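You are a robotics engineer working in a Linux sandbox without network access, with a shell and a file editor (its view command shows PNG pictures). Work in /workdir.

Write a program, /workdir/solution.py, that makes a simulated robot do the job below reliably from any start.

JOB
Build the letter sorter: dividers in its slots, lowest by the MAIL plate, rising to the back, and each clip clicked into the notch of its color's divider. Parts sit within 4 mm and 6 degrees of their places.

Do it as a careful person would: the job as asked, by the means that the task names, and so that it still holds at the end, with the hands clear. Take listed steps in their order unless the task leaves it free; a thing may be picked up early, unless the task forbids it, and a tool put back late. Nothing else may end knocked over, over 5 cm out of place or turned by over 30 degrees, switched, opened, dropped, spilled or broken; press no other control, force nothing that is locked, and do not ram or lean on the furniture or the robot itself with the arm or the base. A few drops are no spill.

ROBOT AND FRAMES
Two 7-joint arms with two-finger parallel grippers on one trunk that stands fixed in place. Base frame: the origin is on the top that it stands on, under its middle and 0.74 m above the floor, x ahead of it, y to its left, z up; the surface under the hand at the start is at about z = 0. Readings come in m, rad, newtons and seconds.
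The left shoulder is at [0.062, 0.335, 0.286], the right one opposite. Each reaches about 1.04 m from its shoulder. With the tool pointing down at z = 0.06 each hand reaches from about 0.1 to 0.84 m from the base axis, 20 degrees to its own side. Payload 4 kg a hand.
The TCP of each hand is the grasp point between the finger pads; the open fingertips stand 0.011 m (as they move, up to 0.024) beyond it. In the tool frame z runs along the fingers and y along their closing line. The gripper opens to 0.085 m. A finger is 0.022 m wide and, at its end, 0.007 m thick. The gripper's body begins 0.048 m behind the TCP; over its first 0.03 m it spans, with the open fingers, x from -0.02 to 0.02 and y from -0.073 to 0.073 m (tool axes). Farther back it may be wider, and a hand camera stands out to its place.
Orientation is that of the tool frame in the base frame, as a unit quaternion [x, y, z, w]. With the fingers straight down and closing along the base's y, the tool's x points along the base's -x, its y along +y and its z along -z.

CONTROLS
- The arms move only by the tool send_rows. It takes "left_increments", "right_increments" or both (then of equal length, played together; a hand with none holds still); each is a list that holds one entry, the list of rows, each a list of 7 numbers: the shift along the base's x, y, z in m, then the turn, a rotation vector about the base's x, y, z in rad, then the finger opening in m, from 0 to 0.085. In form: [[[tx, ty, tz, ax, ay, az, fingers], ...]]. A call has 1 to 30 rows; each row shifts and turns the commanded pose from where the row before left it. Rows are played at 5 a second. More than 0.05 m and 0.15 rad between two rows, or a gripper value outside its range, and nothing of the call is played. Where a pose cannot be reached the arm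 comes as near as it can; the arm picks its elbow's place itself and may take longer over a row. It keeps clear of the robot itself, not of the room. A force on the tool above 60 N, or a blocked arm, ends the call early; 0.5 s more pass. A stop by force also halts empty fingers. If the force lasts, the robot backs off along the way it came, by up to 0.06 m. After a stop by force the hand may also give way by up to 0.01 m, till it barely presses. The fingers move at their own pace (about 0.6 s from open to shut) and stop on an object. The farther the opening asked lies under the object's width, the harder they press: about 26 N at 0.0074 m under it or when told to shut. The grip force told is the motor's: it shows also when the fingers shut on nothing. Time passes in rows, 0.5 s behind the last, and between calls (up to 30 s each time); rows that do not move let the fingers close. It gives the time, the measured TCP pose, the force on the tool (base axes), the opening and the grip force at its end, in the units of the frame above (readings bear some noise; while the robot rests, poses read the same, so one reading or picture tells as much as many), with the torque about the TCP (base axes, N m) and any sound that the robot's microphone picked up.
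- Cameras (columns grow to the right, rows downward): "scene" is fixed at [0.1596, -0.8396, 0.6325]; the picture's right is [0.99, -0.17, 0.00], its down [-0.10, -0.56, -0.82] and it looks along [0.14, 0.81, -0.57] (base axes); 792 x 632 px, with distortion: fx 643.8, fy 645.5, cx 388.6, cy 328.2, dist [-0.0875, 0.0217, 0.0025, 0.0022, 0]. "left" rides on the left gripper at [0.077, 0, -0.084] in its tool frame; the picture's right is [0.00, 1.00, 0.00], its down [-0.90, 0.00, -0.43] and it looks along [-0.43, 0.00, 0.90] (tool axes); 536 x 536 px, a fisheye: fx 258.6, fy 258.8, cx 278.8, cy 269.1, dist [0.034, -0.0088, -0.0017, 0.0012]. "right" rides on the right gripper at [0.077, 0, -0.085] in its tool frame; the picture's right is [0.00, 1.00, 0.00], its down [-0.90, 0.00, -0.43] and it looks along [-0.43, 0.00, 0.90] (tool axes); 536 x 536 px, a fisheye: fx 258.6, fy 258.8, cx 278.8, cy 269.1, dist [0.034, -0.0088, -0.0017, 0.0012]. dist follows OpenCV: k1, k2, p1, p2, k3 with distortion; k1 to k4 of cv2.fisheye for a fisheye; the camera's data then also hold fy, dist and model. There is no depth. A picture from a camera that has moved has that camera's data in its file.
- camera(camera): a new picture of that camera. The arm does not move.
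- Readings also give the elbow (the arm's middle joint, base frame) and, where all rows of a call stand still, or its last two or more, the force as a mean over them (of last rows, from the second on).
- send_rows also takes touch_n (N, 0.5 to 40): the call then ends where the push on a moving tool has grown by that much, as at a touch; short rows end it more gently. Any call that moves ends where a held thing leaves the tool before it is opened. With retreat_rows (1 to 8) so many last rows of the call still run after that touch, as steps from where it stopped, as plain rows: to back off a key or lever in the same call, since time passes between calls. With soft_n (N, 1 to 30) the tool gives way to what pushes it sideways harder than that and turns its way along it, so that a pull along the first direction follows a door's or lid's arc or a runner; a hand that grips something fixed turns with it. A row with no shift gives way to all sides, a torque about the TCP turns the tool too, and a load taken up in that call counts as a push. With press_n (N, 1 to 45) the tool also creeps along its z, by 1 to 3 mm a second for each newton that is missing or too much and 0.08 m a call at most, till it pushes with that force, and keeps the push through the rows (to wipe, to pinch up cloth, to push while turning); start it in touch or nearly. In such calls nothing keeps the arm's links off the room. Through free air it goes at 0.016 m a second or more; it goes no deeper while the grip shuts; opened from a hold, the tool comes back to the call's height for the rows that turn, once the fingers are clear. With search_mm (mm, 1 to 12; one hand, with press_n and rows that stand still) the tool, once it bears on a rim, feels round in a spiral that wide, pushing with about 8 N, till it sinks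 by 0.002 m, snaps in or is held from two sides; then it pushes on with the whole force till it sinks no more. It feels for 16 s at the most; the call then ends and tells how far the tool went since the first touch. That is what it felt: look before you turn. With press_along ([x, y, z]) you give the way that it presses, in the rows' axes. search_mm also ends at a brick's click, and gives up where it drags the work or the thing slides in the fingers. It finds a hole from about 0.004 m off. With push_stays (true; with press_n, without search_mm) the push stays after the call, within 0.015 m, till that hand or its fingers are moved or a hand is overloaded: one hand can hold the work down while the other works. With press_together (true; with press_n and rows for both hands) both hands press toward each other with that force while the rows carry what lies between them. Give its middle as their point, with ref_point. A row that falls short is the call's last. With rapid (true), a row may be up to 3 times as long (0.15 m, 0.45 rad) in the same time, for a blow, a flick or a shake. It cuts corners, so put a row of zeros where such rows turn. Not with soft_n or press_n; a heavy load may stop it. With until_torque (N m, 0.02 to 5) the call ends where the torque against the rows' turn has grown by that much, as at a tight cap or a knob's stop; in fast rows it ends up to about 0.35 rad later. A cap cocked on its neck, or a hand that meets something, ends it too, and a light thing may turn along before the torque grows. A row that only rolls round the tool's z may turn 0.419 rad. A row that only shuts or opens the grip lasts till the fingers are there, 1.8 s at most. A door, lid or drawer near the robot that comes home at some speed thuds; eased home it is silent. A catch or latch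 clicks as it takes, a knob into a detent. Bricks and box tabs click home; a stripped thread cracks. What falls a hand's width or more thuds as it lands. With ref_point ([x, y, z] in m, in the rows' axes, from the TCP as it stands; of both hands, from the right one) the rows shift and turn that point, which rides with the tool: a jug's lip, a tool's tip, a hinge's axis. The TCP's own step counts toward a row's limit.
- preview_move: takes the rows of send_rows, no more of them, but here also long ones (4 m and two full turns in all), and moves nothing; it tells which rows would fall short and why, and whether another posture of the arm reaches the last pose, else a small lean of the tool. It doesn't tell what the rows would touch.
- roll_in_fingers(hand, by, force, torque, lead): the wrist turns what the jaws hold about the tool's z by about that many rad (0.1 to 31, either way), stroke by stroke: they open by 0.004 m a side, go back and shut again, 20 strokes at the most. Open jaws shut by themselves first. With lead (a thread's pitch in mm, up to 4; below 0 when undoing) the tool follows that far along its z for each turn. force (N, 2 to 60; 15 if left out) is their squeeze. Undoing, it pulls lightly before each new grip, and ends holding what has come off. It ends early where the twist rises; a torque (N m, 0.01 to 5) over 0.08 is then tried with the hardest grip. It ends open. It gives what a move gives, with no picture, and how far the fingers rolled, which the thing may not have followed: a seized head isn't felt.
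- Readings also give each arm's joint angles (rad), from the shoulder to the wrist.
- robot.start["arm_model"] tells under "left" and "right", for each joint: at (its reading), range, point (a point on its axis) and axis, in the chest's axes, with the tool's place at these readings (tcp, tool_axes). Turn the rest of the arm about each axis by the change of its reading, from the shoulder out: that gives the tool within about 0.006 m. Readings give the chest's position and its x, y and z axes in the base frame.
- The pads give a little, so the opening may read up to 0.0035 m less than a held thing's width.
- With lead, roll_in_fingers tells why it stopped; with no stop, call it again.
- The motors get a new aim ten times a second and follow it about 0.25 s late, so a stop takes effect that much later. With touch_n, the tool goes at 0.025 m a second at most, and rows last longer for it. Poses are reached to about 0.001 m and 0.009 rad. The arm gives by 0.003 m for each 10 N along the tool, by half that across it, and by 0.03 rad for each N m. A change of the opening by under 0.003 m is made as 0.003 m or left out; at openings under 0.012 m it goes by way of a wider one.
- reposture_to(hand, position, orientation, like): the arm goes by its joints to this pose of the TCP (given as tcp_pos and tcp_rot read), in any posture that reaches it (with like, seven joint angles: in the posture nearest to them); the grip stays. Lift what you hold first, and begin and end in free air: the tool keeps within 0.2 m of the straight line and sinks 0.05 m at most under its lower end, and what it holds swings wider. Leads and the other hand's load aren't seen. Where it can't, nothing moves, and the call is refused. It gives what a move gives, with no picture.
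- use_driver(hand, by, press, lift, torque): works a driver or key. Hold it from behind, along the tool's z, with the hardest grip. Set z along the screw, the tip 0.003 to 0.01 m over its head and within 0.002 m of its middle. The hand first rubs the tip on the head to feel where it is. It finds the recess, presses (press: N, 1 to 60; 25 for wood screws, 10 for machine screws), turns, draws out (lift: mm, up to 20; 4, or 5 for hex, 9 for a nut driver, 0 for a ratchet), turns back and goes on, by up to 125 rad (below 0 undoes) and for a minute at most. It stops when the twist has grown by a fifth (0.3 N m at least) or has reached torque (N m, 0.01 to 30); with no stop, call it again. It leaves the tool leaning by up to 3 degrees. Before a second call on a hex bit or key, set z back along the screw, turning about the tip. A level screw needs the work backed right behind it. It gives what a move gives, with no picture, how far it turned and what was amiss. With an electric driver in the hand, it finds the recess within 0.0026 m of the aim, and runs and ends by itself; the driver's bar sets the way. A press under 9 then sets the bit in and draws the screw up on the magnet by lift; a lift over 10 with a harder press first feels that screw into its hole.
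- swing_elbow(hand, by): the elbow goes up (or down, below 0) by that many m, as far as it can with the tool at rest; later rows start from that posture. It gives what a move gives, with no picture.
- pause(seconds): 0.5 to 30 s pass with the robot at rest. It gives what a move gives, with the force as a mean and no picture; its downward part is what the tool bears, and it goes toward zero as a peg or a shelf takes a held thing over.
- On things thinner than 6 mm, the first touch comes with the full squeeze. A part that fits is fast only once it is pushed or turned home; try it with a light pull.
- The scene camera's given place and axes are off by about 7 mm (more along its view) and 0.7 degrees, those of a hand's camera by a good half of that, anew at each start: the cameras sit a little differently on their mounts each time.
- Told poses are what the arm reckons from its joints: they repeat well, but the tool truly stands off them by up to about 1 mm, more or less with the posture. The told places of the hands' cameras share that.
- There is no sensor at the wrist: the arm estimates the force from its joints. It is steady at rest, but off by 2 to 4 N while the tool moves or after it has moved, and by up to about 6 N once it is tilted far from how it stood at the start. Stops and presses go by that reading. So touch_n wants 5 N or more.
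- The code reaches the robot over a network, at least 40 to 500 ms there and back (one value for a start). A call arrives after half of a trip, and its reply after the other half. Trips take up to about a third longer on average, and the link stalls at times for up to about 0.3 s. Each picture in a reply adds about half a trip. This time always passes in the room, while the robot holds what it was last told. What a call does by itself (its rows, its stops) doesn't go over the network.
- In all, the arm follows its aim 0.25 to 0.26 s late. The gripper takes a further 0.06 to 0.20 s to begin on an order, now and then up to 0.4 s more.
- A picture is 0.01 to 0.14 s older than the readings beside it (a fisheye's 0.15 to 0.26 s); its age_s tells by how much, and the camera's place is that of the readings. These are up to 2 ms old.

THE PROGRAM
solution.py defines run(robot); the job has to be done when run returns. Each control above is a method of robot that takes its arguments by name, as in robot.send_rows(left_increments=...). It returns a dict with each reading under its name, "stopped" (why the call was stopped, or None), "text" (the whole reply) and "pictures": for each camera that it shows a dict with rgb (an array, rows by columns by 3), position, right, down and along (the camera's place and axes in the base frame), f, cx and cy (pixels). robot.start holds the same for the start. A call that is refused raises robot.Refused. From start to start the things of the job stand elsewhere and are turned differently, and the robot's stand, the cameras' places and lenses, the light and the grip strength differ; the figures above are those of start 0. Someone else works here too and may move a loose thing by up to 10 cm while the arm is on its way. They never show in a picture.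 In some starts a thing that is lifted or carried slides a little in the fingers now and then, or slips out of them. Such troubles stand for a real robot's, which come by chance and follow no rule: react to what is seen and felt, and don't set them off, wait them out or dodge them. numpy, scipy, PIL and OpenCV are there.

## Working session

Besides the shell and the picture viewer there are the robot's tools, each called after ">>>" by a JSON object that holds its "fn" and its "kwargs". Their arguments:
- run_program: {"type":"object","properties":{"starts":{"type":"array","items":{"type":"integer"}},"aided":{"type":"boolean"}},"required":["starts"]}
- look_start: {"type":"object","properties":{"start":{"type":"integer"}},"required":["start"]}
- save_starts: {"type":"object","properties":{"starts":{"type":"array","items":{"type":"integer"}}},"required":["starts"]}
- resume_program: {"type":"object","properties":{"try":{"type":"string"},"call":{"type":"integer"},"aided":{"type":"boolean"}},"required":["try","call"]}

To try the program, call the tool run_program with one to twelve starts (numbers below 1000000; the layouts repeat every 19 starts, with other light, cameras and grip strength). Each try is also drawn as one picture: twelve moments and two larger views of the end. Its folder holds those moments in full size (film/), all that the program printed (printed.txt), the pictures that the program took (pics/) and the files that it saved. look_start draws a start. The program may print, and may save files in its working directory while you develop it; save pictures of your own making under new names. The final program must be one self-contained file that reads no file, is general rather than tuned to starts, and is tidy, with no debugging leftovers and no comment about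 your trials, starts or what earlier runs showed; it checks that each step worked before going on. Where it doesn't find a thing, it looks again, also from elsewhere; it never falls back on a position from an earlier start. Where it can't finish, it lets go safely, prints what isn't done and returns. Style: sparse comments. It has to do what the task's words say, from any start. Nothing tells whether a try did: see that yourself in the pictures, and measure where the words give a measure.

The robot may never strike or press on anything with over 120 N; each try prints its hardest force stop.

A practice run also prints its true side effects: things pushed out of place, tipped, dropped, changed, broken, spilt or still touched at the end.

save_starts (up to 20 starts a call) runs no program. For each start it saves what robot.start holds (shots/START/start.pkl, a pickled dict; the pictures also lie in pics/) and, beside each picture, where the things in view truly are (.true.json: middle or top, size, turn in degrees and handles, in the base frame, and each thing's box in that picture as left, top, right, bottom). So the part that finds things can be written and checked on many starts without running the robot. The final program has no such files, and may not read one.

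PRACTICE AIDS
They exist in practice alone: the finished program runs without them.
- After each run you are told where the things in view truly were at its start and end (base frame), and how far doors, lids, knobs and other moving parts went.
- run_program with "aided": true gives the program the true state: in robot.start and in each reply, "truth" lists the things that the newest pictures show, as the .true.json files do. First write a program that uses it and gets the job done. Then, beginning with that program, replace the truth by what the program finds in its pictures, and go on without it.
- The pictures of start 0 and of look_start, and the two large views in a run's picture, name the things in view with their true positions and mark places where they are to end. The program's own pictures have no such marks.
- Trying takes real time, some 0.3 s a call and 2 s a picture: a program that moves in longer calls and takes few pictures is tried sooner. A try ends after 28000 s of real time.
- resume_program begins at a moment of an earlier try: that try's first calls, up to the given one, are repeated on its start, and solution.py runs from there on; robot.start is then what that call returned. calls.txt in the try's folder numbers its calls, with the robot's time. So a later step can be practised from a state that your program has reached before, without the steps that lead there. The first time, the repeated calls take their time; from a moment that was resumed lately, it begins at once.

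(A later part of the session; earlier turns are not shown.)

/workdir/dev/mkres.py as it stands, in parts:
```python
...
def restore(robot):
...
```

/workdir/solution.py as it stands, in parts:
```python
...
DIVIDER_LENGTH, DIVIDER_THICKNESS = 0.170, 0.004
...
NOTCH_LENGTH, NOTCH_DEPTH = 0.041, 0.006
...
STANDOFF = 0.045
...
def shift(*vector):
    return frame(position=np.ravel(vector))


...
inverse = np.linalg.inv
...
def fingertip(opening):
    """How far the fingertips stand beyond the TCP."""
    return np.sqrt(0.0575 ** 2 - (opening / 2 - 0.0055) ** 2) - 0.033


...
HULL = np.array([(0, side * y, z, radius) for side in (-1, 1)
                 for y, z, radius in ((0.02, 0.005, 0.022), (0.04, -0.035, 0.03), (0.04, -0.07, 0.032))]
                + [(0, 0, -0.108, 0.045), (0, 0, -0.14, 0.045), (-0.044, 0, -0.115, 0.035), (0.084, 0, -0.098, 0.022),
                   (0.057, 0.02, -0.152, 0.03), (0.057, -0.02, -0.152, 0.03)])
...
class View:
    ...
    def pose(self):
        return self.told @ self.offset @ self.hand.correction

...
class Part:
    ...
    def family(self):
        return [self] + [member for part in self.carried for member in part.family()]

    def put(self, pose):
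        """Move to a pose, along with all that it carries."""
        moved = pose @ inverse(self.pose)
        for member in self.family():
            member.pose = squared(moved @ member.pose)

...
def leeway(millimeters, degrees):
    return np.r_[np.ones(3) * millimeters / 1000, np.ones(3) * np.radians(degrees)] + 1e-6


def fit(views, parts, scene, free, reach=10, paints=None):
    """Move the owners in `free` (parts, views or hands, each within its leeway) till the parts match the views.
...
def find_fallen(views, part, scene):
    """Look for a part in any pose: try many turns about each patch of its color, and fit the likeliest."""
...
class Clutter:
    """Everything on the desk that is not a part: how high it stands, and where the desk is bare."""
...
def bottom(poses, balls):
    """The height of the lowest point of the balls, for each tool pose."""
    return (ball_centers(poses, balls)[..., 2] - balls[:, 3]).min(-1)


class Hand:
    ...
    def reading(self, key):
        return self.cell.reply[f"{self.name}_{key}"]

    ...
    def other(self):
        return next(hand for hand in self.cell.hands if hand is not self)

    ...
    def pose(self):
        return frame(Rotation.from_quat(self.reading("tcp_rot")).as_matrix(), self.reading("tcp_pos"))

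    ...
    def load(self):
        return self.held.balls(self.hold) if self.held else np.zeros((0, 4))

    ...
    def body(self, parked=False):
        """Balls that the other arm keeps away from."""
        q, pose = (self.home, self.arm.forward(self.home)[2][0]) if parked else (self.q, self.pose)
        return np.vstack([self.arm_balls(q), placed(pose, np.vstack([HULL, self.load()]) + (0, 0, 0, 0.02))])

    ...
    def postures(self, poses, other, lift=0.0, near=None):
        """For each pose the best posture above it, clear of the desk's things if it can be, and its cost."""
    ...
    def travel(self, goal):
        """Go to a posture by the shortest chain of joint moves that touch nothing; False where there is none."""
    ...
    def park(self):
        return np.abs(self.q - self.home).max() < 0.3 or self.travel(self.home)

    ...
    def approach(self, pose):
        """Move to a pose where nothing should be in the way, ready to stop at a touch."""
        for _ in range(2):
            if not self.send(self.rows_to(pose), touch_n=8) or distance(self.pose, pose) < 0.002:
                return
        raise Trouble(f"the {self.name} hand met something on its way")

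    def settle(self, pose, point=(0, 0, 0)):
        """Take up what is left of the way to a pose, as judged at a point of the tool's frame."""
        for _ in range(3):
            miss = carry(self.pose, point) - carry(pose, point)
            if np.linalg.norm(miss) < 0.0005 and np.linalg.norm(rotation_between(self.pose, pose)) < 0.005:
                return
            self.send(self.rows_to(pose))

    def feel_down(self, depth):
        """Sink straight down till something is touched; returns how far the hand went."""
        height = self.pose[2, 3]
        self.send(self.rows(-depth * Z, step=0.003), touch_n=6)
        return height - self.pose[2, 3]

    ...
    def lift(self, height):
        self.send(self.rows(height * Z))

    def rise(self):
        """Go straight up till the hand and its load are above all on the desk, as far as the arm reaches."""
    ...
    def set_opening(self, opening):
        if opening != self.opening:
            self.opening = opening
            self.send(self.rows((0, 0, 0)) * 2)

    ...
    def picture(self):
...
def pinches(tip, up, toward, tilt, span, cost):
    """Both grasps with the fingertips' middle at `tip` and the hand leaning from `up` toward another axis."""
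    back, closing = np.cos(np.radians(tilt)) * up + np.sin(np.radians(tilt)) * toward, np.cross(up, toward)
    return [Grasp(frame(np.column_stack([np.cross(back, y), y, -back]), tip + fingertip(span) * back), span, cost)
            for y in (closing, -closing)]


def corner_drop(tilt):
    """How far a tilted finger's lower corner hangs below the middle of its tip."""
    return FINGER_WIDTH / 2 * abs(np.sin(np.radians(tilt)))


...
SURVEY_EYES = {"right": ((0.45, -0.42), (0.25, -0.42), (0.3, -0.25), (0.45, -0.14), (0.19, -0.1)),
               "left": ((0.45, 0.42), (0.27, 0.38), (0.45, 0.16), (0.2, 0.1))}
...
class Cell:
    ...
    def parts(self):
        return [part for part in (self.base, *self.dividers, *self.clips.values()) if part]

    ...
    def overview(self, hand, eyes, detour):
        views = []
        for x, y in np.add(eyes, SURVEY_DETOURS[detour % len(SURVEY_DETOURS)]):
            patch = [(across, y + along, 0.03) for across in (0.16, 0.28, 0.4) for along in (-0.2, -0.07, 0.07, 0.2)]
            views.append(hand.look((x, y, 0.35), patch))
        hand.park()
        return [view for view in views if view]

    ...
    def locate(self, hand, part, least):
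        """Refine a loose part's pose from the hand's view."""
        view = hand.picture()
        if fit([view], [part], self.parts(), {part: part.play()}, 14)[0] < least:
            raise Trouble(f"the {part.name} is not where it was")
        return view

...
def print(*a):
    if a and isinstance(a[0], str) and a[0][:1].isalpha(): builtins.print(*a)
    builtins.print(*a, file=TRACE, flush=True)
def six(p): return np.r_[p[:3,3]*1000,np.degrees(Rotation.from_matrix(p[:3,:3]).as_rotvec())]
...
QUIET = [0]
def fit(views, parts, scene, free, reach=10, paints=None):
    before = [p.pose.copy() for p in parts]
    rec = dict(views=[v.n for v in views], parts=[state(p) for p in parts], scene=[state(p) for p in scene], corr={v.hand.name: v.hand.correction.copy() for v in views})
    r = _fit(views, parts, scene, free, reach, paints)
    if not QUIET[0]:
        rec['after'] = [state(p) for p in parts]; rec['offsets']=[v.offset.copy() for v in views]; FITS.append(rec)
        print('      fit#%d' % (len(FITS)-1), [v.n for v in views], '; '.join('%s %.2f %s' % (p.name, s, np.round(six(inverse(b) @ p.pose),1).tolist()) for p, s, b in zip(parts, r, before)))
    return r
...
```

View /workdir/tmp/a.png

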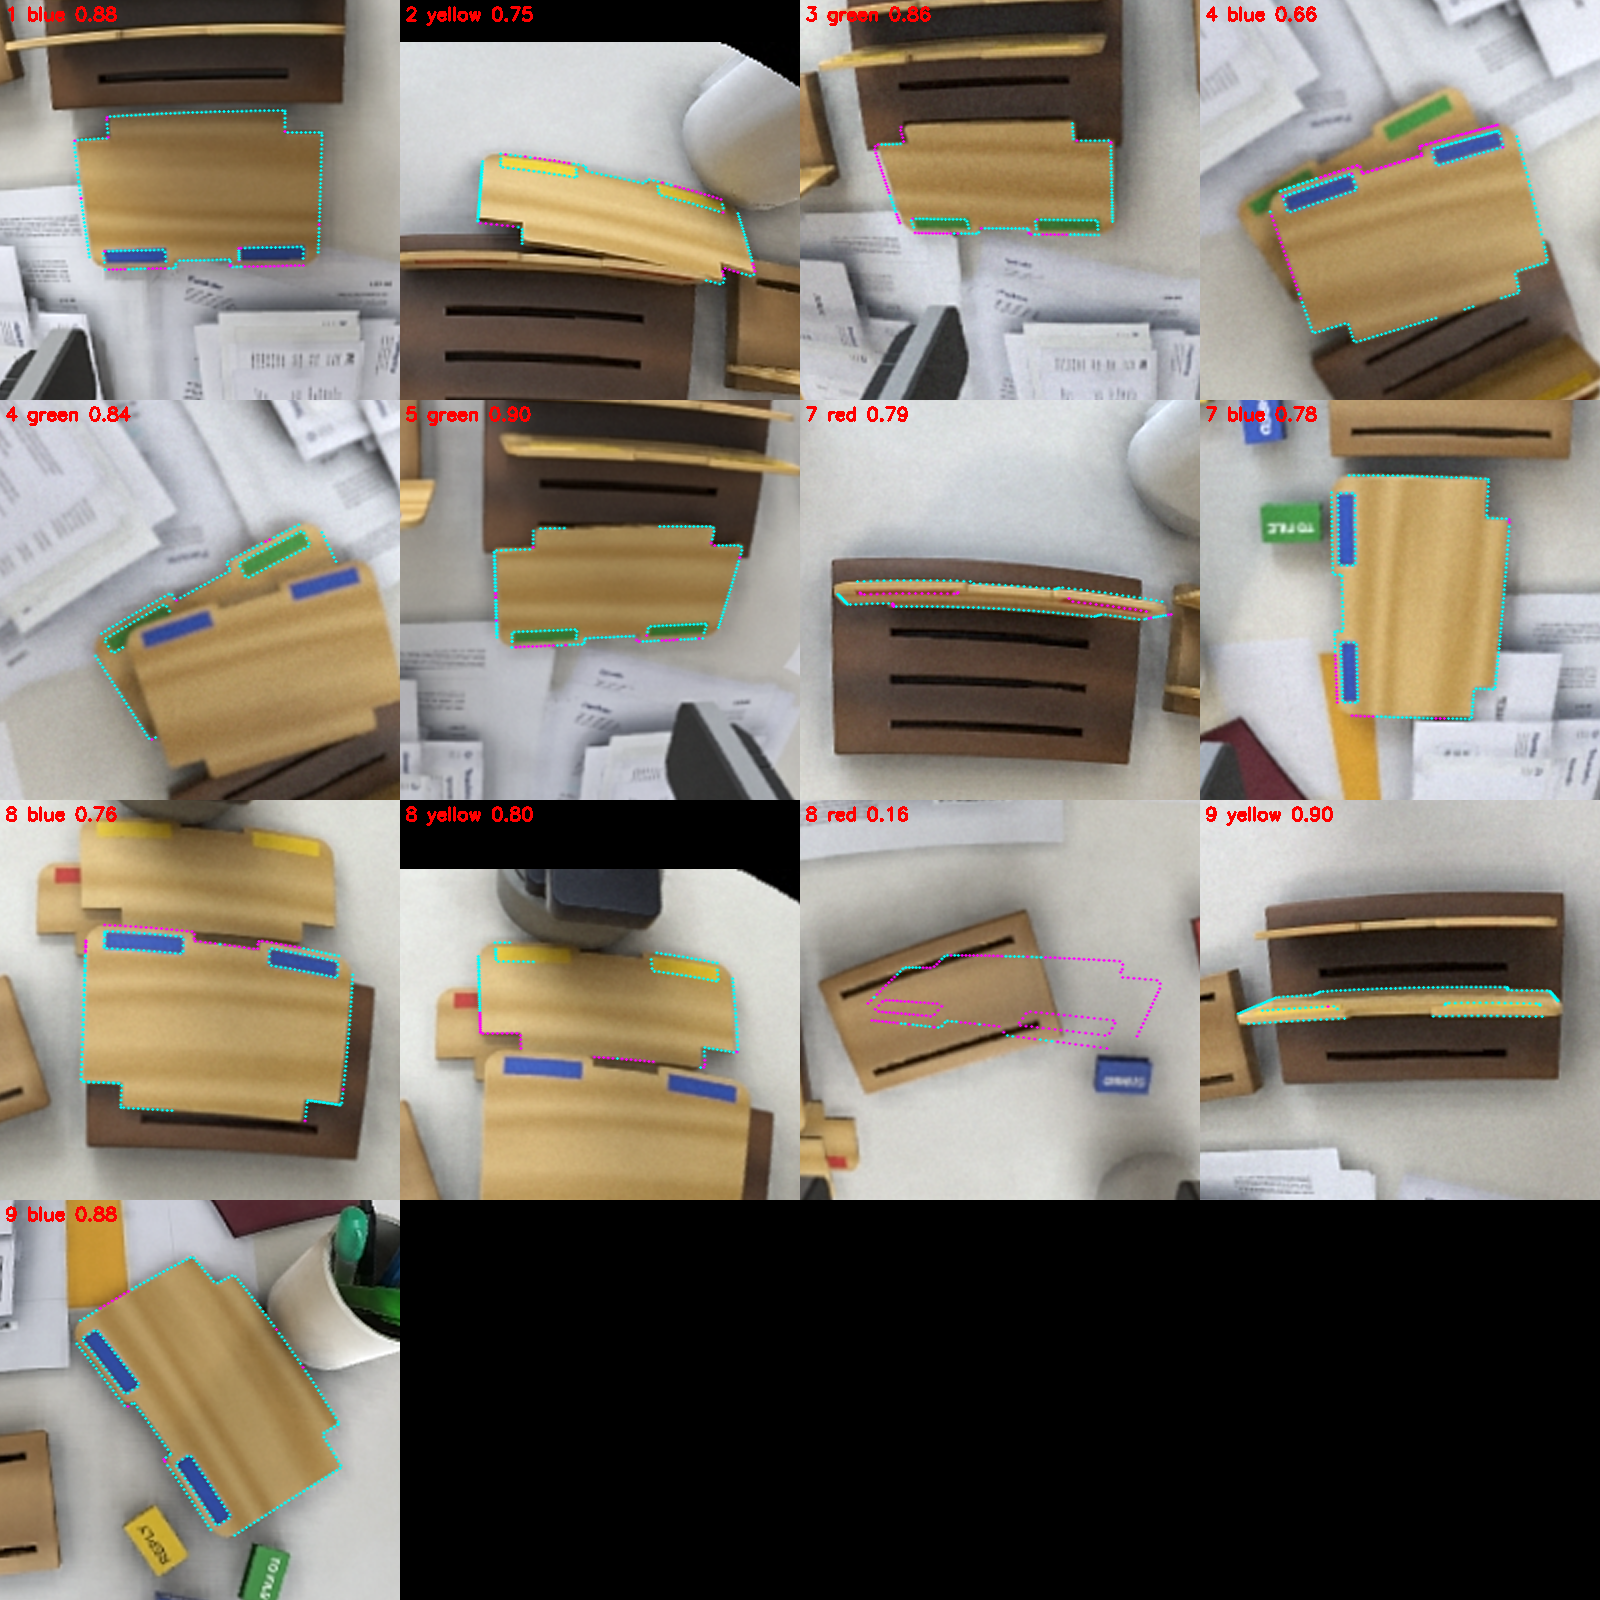

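```bash
cd /workdir/dev && cat mkres.py; tail -2 ../runs/020_start1/calls.txt; tail -1 ../runs/020_start3/calls.txt
```

```text
# usage: mkres.py RUN FIT HAND|- body.py   -> solution.py that restores the state of that fit
import sys, base64, subprocess
exec(open('/workdir/dev/rep.py').read())
L=Log(sys.argv[1]); V,P,S=L.fit(int(sys.argv[2]))
st=dict(L.D['start']); st['pictures']={n:{k:v for k,v in p.items() if k!='rgb'} for n,p in st['pictures'].items()}
last={v['hand']:v for v in L.D['views'][:max(v.n for v in V)+1]}
state=dict(start=st,parts=[(type(p).__name__,getattr(p,'color',None),getattr(p,'height',None),p.pose.tolist(),[c.name for c in p.carried]) for p in S],
  corr={n:v['corr'].tolist() for n,v in last.items()},mounts={n:np.array(v['mounts']).tolist() for n,v in last.items()},
  held=None if sys.argv[3]=='-' else (sys.argv[3],P[0].name,(inverse(V[0].tool)@P[0].pose).tolist()))
def plain(x):
    if isinstance(x,dict): return {k:plain(v) for k,v in x.items()}
    if isinstance(x,(list,tuple,np.ndarray)): return [plain(v) for v in x]
    return x.item() if hasattr(x,'item') else x
code='\nSTATE=%r\n'%plain(state)+'''
def restore(robot):
    robot.start=STATE['start']; c=Cell(robot); c.reply=robot.pause(seconds=0.5); by={}
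    for kind,color,height,pose,carried in STATE['parts']:
        pose=np.array(pose); p=Base(pose) if kind=='Base' else Divider(color,height,pose) if kind=='Divider' else Clip(color,pose); p.names=carried; by[p.name]=p
    for p in by.values(): p.carried=[by[n] for n in p.names]
    c.base=by['base']; c.front=-c.base.pose[:3,1]; c.dividers=sorted([p for p in by.values() if isinstance(p,Divider)],key=lambda d:d.height); c.clips={p.color:p for p in by.values() if isinstance(p,Clip)}
    for h in c.hands:
        h.correction=np.array(STATE['corr'][h.name]); h.mounts=list(np.array(STATE['mounts'][h.name])); h.opening=OPEN if h.width>0.08 else h.width
        if STATE['held'] and STATE['held'][0]==h.name:
            h.held=by[STATE['held'][1]]; h.hold=np.array(STATE['held'][2]); h.opening=0.0; h.span=h.width; h.origin=h.pose
    return c
'''
src=''.join(open(f).read() for f in sorted(glob.glob('/workdir/src/*.py')))+open('/workdir/dev/tail.py').read()
open('/workdir/solution.py','w').write(src+code+open(sys.argv[4]).read())
218 445.2 s camera
219 452.2 s reposture_to
187 401.3 s reposture_to
```

```bash
cd /workdir/dev && cat > x1.py <<'E'
def ear_grasps(up, tilt, yaw, side):
    closing = side * np.cos(np.radians(yaw)) * X - np.sin(np.radians(yaw)) * Z
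    toward = side * np.sin(np.radians(yaw)) * X + np.cos(np.radians(yaw)) * Z
    ear = (DIVIDER_LENGTH - NOTCH_LENGTH) / 2
    t = np.radians(tilt)
    deep = -0.0055
    span = (ear - side * 0 - deep * np.sin(np.radians(yaw))) / np.cos(np.radians(yaw))
    low = deep + (0.0037 / np.tan(t) if tilt > 5 else 0.022)
    tip = side * NOTCH_LENGTH / 2 * X + span / 2 * closing + (low - 0.011 * np.cos(t)) * toward + (corner_drop(tilt) - 0.0017) * up
    return pinches(tip, up, toward, tilt, span, 0)
def _run(robot):
    c = restore(robot)
    views = [v for hand in c.hands for v in c.overview(hand, SURVEY_EYES[hand.name], 1)]
    d = next(d for d in c.dividers if d not in c.base.carried)
    QUIET[0] = 1; find_fallen(views, d, c.base.family()); QUIET[0] = 0
    c.clutter = Clutter(views, c.parts())
    d.play = lambda: leeway((5, 1, 5), 2)
    for tilt, yaw in ((45, 10), (45, 0), (35, 14), (0, 10)):
        up = d.up
        grasps = [g for side in (-1, 1) for g in ear_grasps(up, tilt, yaw, side)]
        best = None
        for h in c.hands:
            tools = np.array([d.pose @ g.pose for g in grasps])
            q, cost = h.postures(tools, h.other.body(True), 0.15)
            cost = cost + 100 * (bottom(tools, HULL[HULL[:, 2] < -0.08]) < 0.025)
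            print('  cost', h.name, cost)
            if best is None or cost.min() < best[0]: best = cost.min(), h, grasps[cost.argmin()], q[cost.argmin()]
        _, h, g, q = best
        try:
            h.other.park(); h.set_opening(g.span + 0.010); h.travel(q)
            c.locate(h, d, 0.2)
            before = g.pose @ shift(0, 0, -STANDOFF)
            h.approach(d.pose @ before); c.locate(h, d, 0.2)
            advance = fingertip(g.span) - fingertip(g.span + 0.010)
            goal = d.pose @ g.pose @ shift(0, 0, advance)
            h.settle(shift(0, 0, 0.015) @ goal); h.settle(shift(0, 0, 0.008) @ goal)
            h.feel_down(0.011)
            print('  off', six(inverse(d.pose) @ h.pose)[:3] - six(inverse(d.pose) @ goal)[:3])
            h.settle(h.pose @ shift(0, 0, -advance))
            h.picture()
            h.set_opening(0.0)
            print('  TEST', tilt, yaw, h.name, 'span %.1f width %.1f' % (g.span * 1000, h.width * 1000), h.reading('gripper_force'), h.reading('wrist_force'))
            p0 = h.pose; d0 = d.pose.copy(); hold = inverse(p0) @ d0
            for z in (0.01, 0.02, 0.04):
                h.lift(z); v = h.picture(); d.put(v.tool @ hold)
                s = fit([v], [d], c.parts(), {d: leeway(3, (20, 3, 3))}, 20)[0]
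                print('  lifted', z, 'width %.1f' % (h.width * 1000), '%.2f' % s, six(inverse(hold) @ inverse(v.tool) @ d.pose))
            h.approach(shift(0, 0, 0.003) @ p0)
            h.set_opening(g.span + 0.010); d.put(d0); h.rise()
        except Trouble as t:
            print('  ', t); h.set_opening(g.span + 0.010); h.rise()
E
python - <<'E'
import pickle
D=pickle.load(open('/workdir/runs/020_start1/log.pkl','rb')); print(len(D['fits']),len(D['views']))
E
sed -i 's/^last={v\[.hand.\]:v for v in L.D\[.views.\]\[:max(v.n for v in V)+1\]}/last={v["hand"]:v for v in L.D["views"][:max([v.n for v in V] or [9999])+1]}/' mkres.py; python mkres.py 020_start1 -1 - x1.py && tail -3 ../solution.py
```

```text
35 47
            h.set_opening(g.span + 0.010); d.put(d0); h.rise()
        except Trouble as t:
            print('  ', t); h.set_opening(g.span + 0.010); h.rise()
```

>>> {"fn": "resume_program", "kwargs": {"try": "020_start1", "call": 219, "aided": true}}

```text
start 1: the program ran to its end; ended at 696 s after 153 calls; force stops 0; side effects: none; picture: runs/021_start1/film.png
truly, at the start (base frame, m): red striped divider middle [0.19, -0.12, 0.038], turned -79.0 degrees; yellow striped divider middle [0.161, 0.312, 0.046], turned -86.0 degrees; green striped divider middle [0.221, 0.317, 0.054], turned -86.0 degrees; blue striped divider middle [0.249, -0.109, 0.062], turned -79.0 degrees; red label clip middle [0.323, -0.258, 0.007], turned 150.0 degrees; yellow label clip middle [0.187, -0.377, 0.007], turned 96.0 degrees; green label clip middle [0.236, -0.244, 0.007], turned -167.0 degrees; blue label clip middle [0.182, -0.288, 0.007], turned -100.0 degrees; button of the rear black pen middle [0.417, -0.334, 0.121], slid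 to -0.0 (shut 0.0, open 0.006); teal marker cap middle [0.397, -0.328, 0.117], turned -164.0 degrees; button of the blue pen middle [0.423, -0.374, 0.121], slid to -0.0 (shut 0.0, open 0.006); button of the side black pen middle [0.397, -0.397, 0.12], slid to -0.0 (shut 0.0, open 0.006); green highlighter cap middle [0.361, -0.345, 0.107], turned -163.0 degrees; button of the front black pen middle [0.352, -0.379, 0.127], slid to -0.0 (shut 0.0, open 0.006); black pen middle [0.397, -0.364, 0.06], turned 144.0 degrees; blue pen middle [0.387, -0.372, 0.061], turned 152.0 degrees
truly, at the end (base frame, m): red striped divider middle [0.164, 0.092, 0.042], turned -93.0 degrees; yellow striped divider middle [0.192, 0.09, 0.05], turned 87.0 degrees; green striped divider middle [0.22, 0.09, 0.058], turned -93.0 degrees; blue striped divider middle [0.33, 0.058, 0.007], turned -87.0 degrees; red label clip middle [0.323, -0.258, 0.007], turned 150.0 degrees; yellow label clip middle [0.187, -0.377, 0.007], turned 96.0 degrees; green label clip middle [0.236, -0.244, 0.007], turned -167.0 degrees; blue label clip middle [0.182, -0.288, 0.007], turned -100.0 degrees; stapled loan statement middle [0.485, -0.067, 0.005], turned -91.0 degrees; stapled course notes middle [0.471, -0.086, 0.005], turned -86.0 degrees; bank notice envelope middle [0.491, -0.116, 0.02], turned -178.0 degrees; power bill envelope middle [0.548, -0.063, 0.019], turned 2.0 degrees; dental bill envelope middle [0.563, -0.061, 0.022], turned 2.0 degrees; cable bill envelope middle [0.552, -0.063, 0.007], turned 3.0 degrees; lab results envelope middle [0.517, -0.117, 0.008], turned 1.0 degrees; toll notice envelope middle [0.558, -0.064, 0.01], turned 1.0 degrees
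truly, parts that move: button of the rear black pen slides from 0 (shut) to 6 (open) mm: -0 at the start, -0 to -0 on the way, -0 at the end; button of the blue pen slides from 0 (shut) to 6 (open) mm: -0 at the start, -0 to -0 on the way, -0 at the end; button of the side black pen slides from 0 (shut) to 6 (open) mm: -0 at the start, -0 to -0 on the way, -0 at the end; button of the front black pen slides from 0 (shut) to 6 (open) mm: -0 at the start, -0 to -0 on the way, -0 at the end; near louvred closet door turns from 0 (shut) to 75 (open) degrees: -0 at the start, -0 to -0 on the way, -0 at the end; top pages of the notebook turns from 0 (shut) to 178 (open) degrees: -0 at the start, -0 to -0 on the way, -0 at the end
cpu 11.308924244
```

```bash
cd /workdir && cut -c1-170 runs/021_start1/trace.txt; python - <<'E'
import cv2,glob,numpy as np
f=sorted(glob.glob('/workdir/runs/021_start1/pics/*.png')); print(len(f), f[-26:][:3])
ims=[cv2.imread(x) for x in f[-24:]]
ims=[cv2.resize(i[60:460,70:470],(300,300)) for i in ims]
cv2.imwrite('/workdir/tmp/a.png',np.vstack([np.hstack(ims[i:i+6]) for i in range(0,24,6)]))
E
```

```text
  cost right [   inf    inf   0.05 100.05]
  cost left [  0.05 100.     0.17 100.17]
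      fit#0 [9] blue divider 0.92 [-0.8, 0.2, 0.4, 0.8, 0.0, 0.5]
      fit#1 [10] blue divider 0.82 [0.1, -0.3, -0.3, 0.2, 0.1, -0.0]
       settle [-0.8, 0.6, 0.4, 0.2, 0.2, -0.1]
       settle [0.8, 0.4, -0.1, -0.2, -0.3, 0.3]
       feel 11.5 of 11.0  
  off [-0.25  2.92 -0.31]
       settle [-0.2, -0.3, 0.2, -0.0, -0.1, -0.0]
  TEST 45 10 right span 66.5 width 65.6 28.8 [1.2, -0.2, 0.8]
      fit#2 [12] blue divider 0.87 [-0.3, 0.4, -1.2, 4.9, 0.2, -0.6]
  lifted 0.01 width 65.6 0.87 [-0.31  0.38 -1.18  4.91  0.24 -0.59]
      fit#3 [13] blue divider 0.89 [-0.2, 0.8, -1.0, 14.3, 0.3, -2.3]
  lifted 0.02 width 65.6 0.89 [-0.22  0.76 -1.04 14.34  0.32 -2.31]
      fit#4 [14] blue divider 0.89 [-0.1, 0.9, -1.0, 16.6, 0.4, -2.7]
  lifted 0.04 width 65.6 0.89 [-0.15  0.87 -0.96 16.56  0.38 -2.72]
  cost right [   inf    inf   0.29 100.29]
  cost left [  0.05 100.     0.05 100.04]
      fit#5 [15] blue divider 0.94 [0.5, -0.0, -2.3, -0.2, 1.0, -0.1]
      fit#6 [16] blue divider 0.76 [0.2, -0.1, 0.4, 0.0, 0.0, 0.1]
       settle [-0.3, 0.1, 0.2, -0.0, 0.2, -0.1]
       settle [0.2, -0.2, 0.2, 0.1, -0.2, -0.1]
       feel 10.8 of 11.0  
  off [-0.11  2.76  0.14]
       settle [-0.2, 0.5, 0.1, -0.0, -0.0, 0.0]
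  TEST 45 0 left span 64.5 width 0.0 19.1 [2.9, 1.3, 4.8]
      fit#7 [18] blue divider 0.74 [26.1, 4.2, 3.8, 2.0, 10.6, -4.0]
  lifted 0.01 width 0.0 0.74 [26.12  4.2   3.81  1.96 10.57 -3.98]
      fit#8 [19] blue divider 0.20 [9.0, 0.1, 3.2, 13.4, 1.6, -8.7]
  lifted 0.02 width 0.0 0.20 [ 8.96  0.07  3.2  13.4   1.55 -8.67]
      fit#9 [20] blue divider 0.27 [5.5, 3.3, 5.4, 26.0, 4.5, -8.5]
  lifted 0.04 width 0.0 0.27 [ 5.55  3.33  5.4  25.99  4.48 -8.51]
  cost right [1.85 1.87 0.04 0.01]
  cost left [0.04 0.   0.04 0.  ]
      fit#10 [21] blue divider 0.68 [24.4, -3.3, 2.5, 0.9, 8.3, -5.2]
      fit#11 [22] blue divider 0.77 [4.9, 0.5, 2.1, 0.1, 0.8, 2.6]
       settle [-0.4, 0.1, 0.3, 0.4, -0.0, -0.2]
       settle [-0.9, -0.7, -0.2, -0.0, 0.1, 0.1]
       feel 12.0 of 11.0  
  off [-1.21  3.29 -0.56]
       settle [0.4, -0.1, -0.1, 0.0, -0.0, 0.0]
  TEST 35 14 left span 67.8 width 0.0 20.8 [2.0, 1.7, 6.3]
      fit#12 [24] blue divider 0.67 [1.6, 8.7, 2.9, -0.1, 1.7, -1.1]
  lifted 0.01 width 0.0 0.67 [ 1.56  8.7   2.87 -0.11  1.65 -1.11]
      fit#13 [25] blue divider 0.03 [-1.5, 0.2, -1.4, -22.5, -0.4, 1.5]
  lifted 0.02 width 0.0 0.03 [ -1.47   0.24  -1.42 -22.5   -0.45   1.49]
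      fit#14 [26] blue divider 0.07 [-0.2, -0.1, 0.3, -3.0, 0.4, 0.6]
  lifted 0.04 width 0.0 0.07 [-0.17 -0.12  0.28 -2.96  0.44  0.6 ]
  cost right [0.01 0.03 0.   0.02]
  cost left [0.13 0.1  0.05 0.01]
      fit#15 [27] blue divider 0.93 [0.3, 0.6, -9.7, 0.4, -12.8, 0.5]
      fit#16 [28] blue divider 0.94 [0.2, 1.3, 0.3, 0.3, -0.7, 2.3]
       settle [-0.4, 0.2, -0.1, -0.5, -0.0, -0.2]
       settle [-0.3, 0.3, 0.3, 0.1, -0.1, 0.1]
       feel 11.0 of 11.0  
  off [0.14 3.3  0.53]
       settle [0.1, -0.2, 0.3, -0.0, -0.0, -0.1]
  TEST 0 10 right span 66.5 width 66.0 28.4 [0.7, -0.7, 0.2]
      fit#17 [30] blue divider 0.95 [-0.4, 1.8, 0.1, 3.8, -0.3, -0.7]
  lifted 0.01 width 66.0 0.95 [-0.39  1.82  0.06  3.81 -0.35 -0.67]
      fit#18 [31] blue divider 0.95 [-0.3, 1.7, -0.1, 8.0, -0.1, -1.7]
  lifted 0.02 width 66.0 0.95 [-0.32  1.67 -0.07  7.97 -0.12 -1.73]
      fit#19 [32] blue divider 0.95 [-0.3, 1.7, -0.1, 8.0, -0.1, -1.7]
  lifted 0.04 width 66.0 0.95 [-0.26  1.68 -0.06  8.   -0.11 -1.73]
cpu 11.308924244
33 ['/workdir/runs/021_start1/pics/283_left.png', '/workdir/runs/021_start1/pics/287_left.png', '/workdir/runs/021_start1/pics/292_right.png']
```

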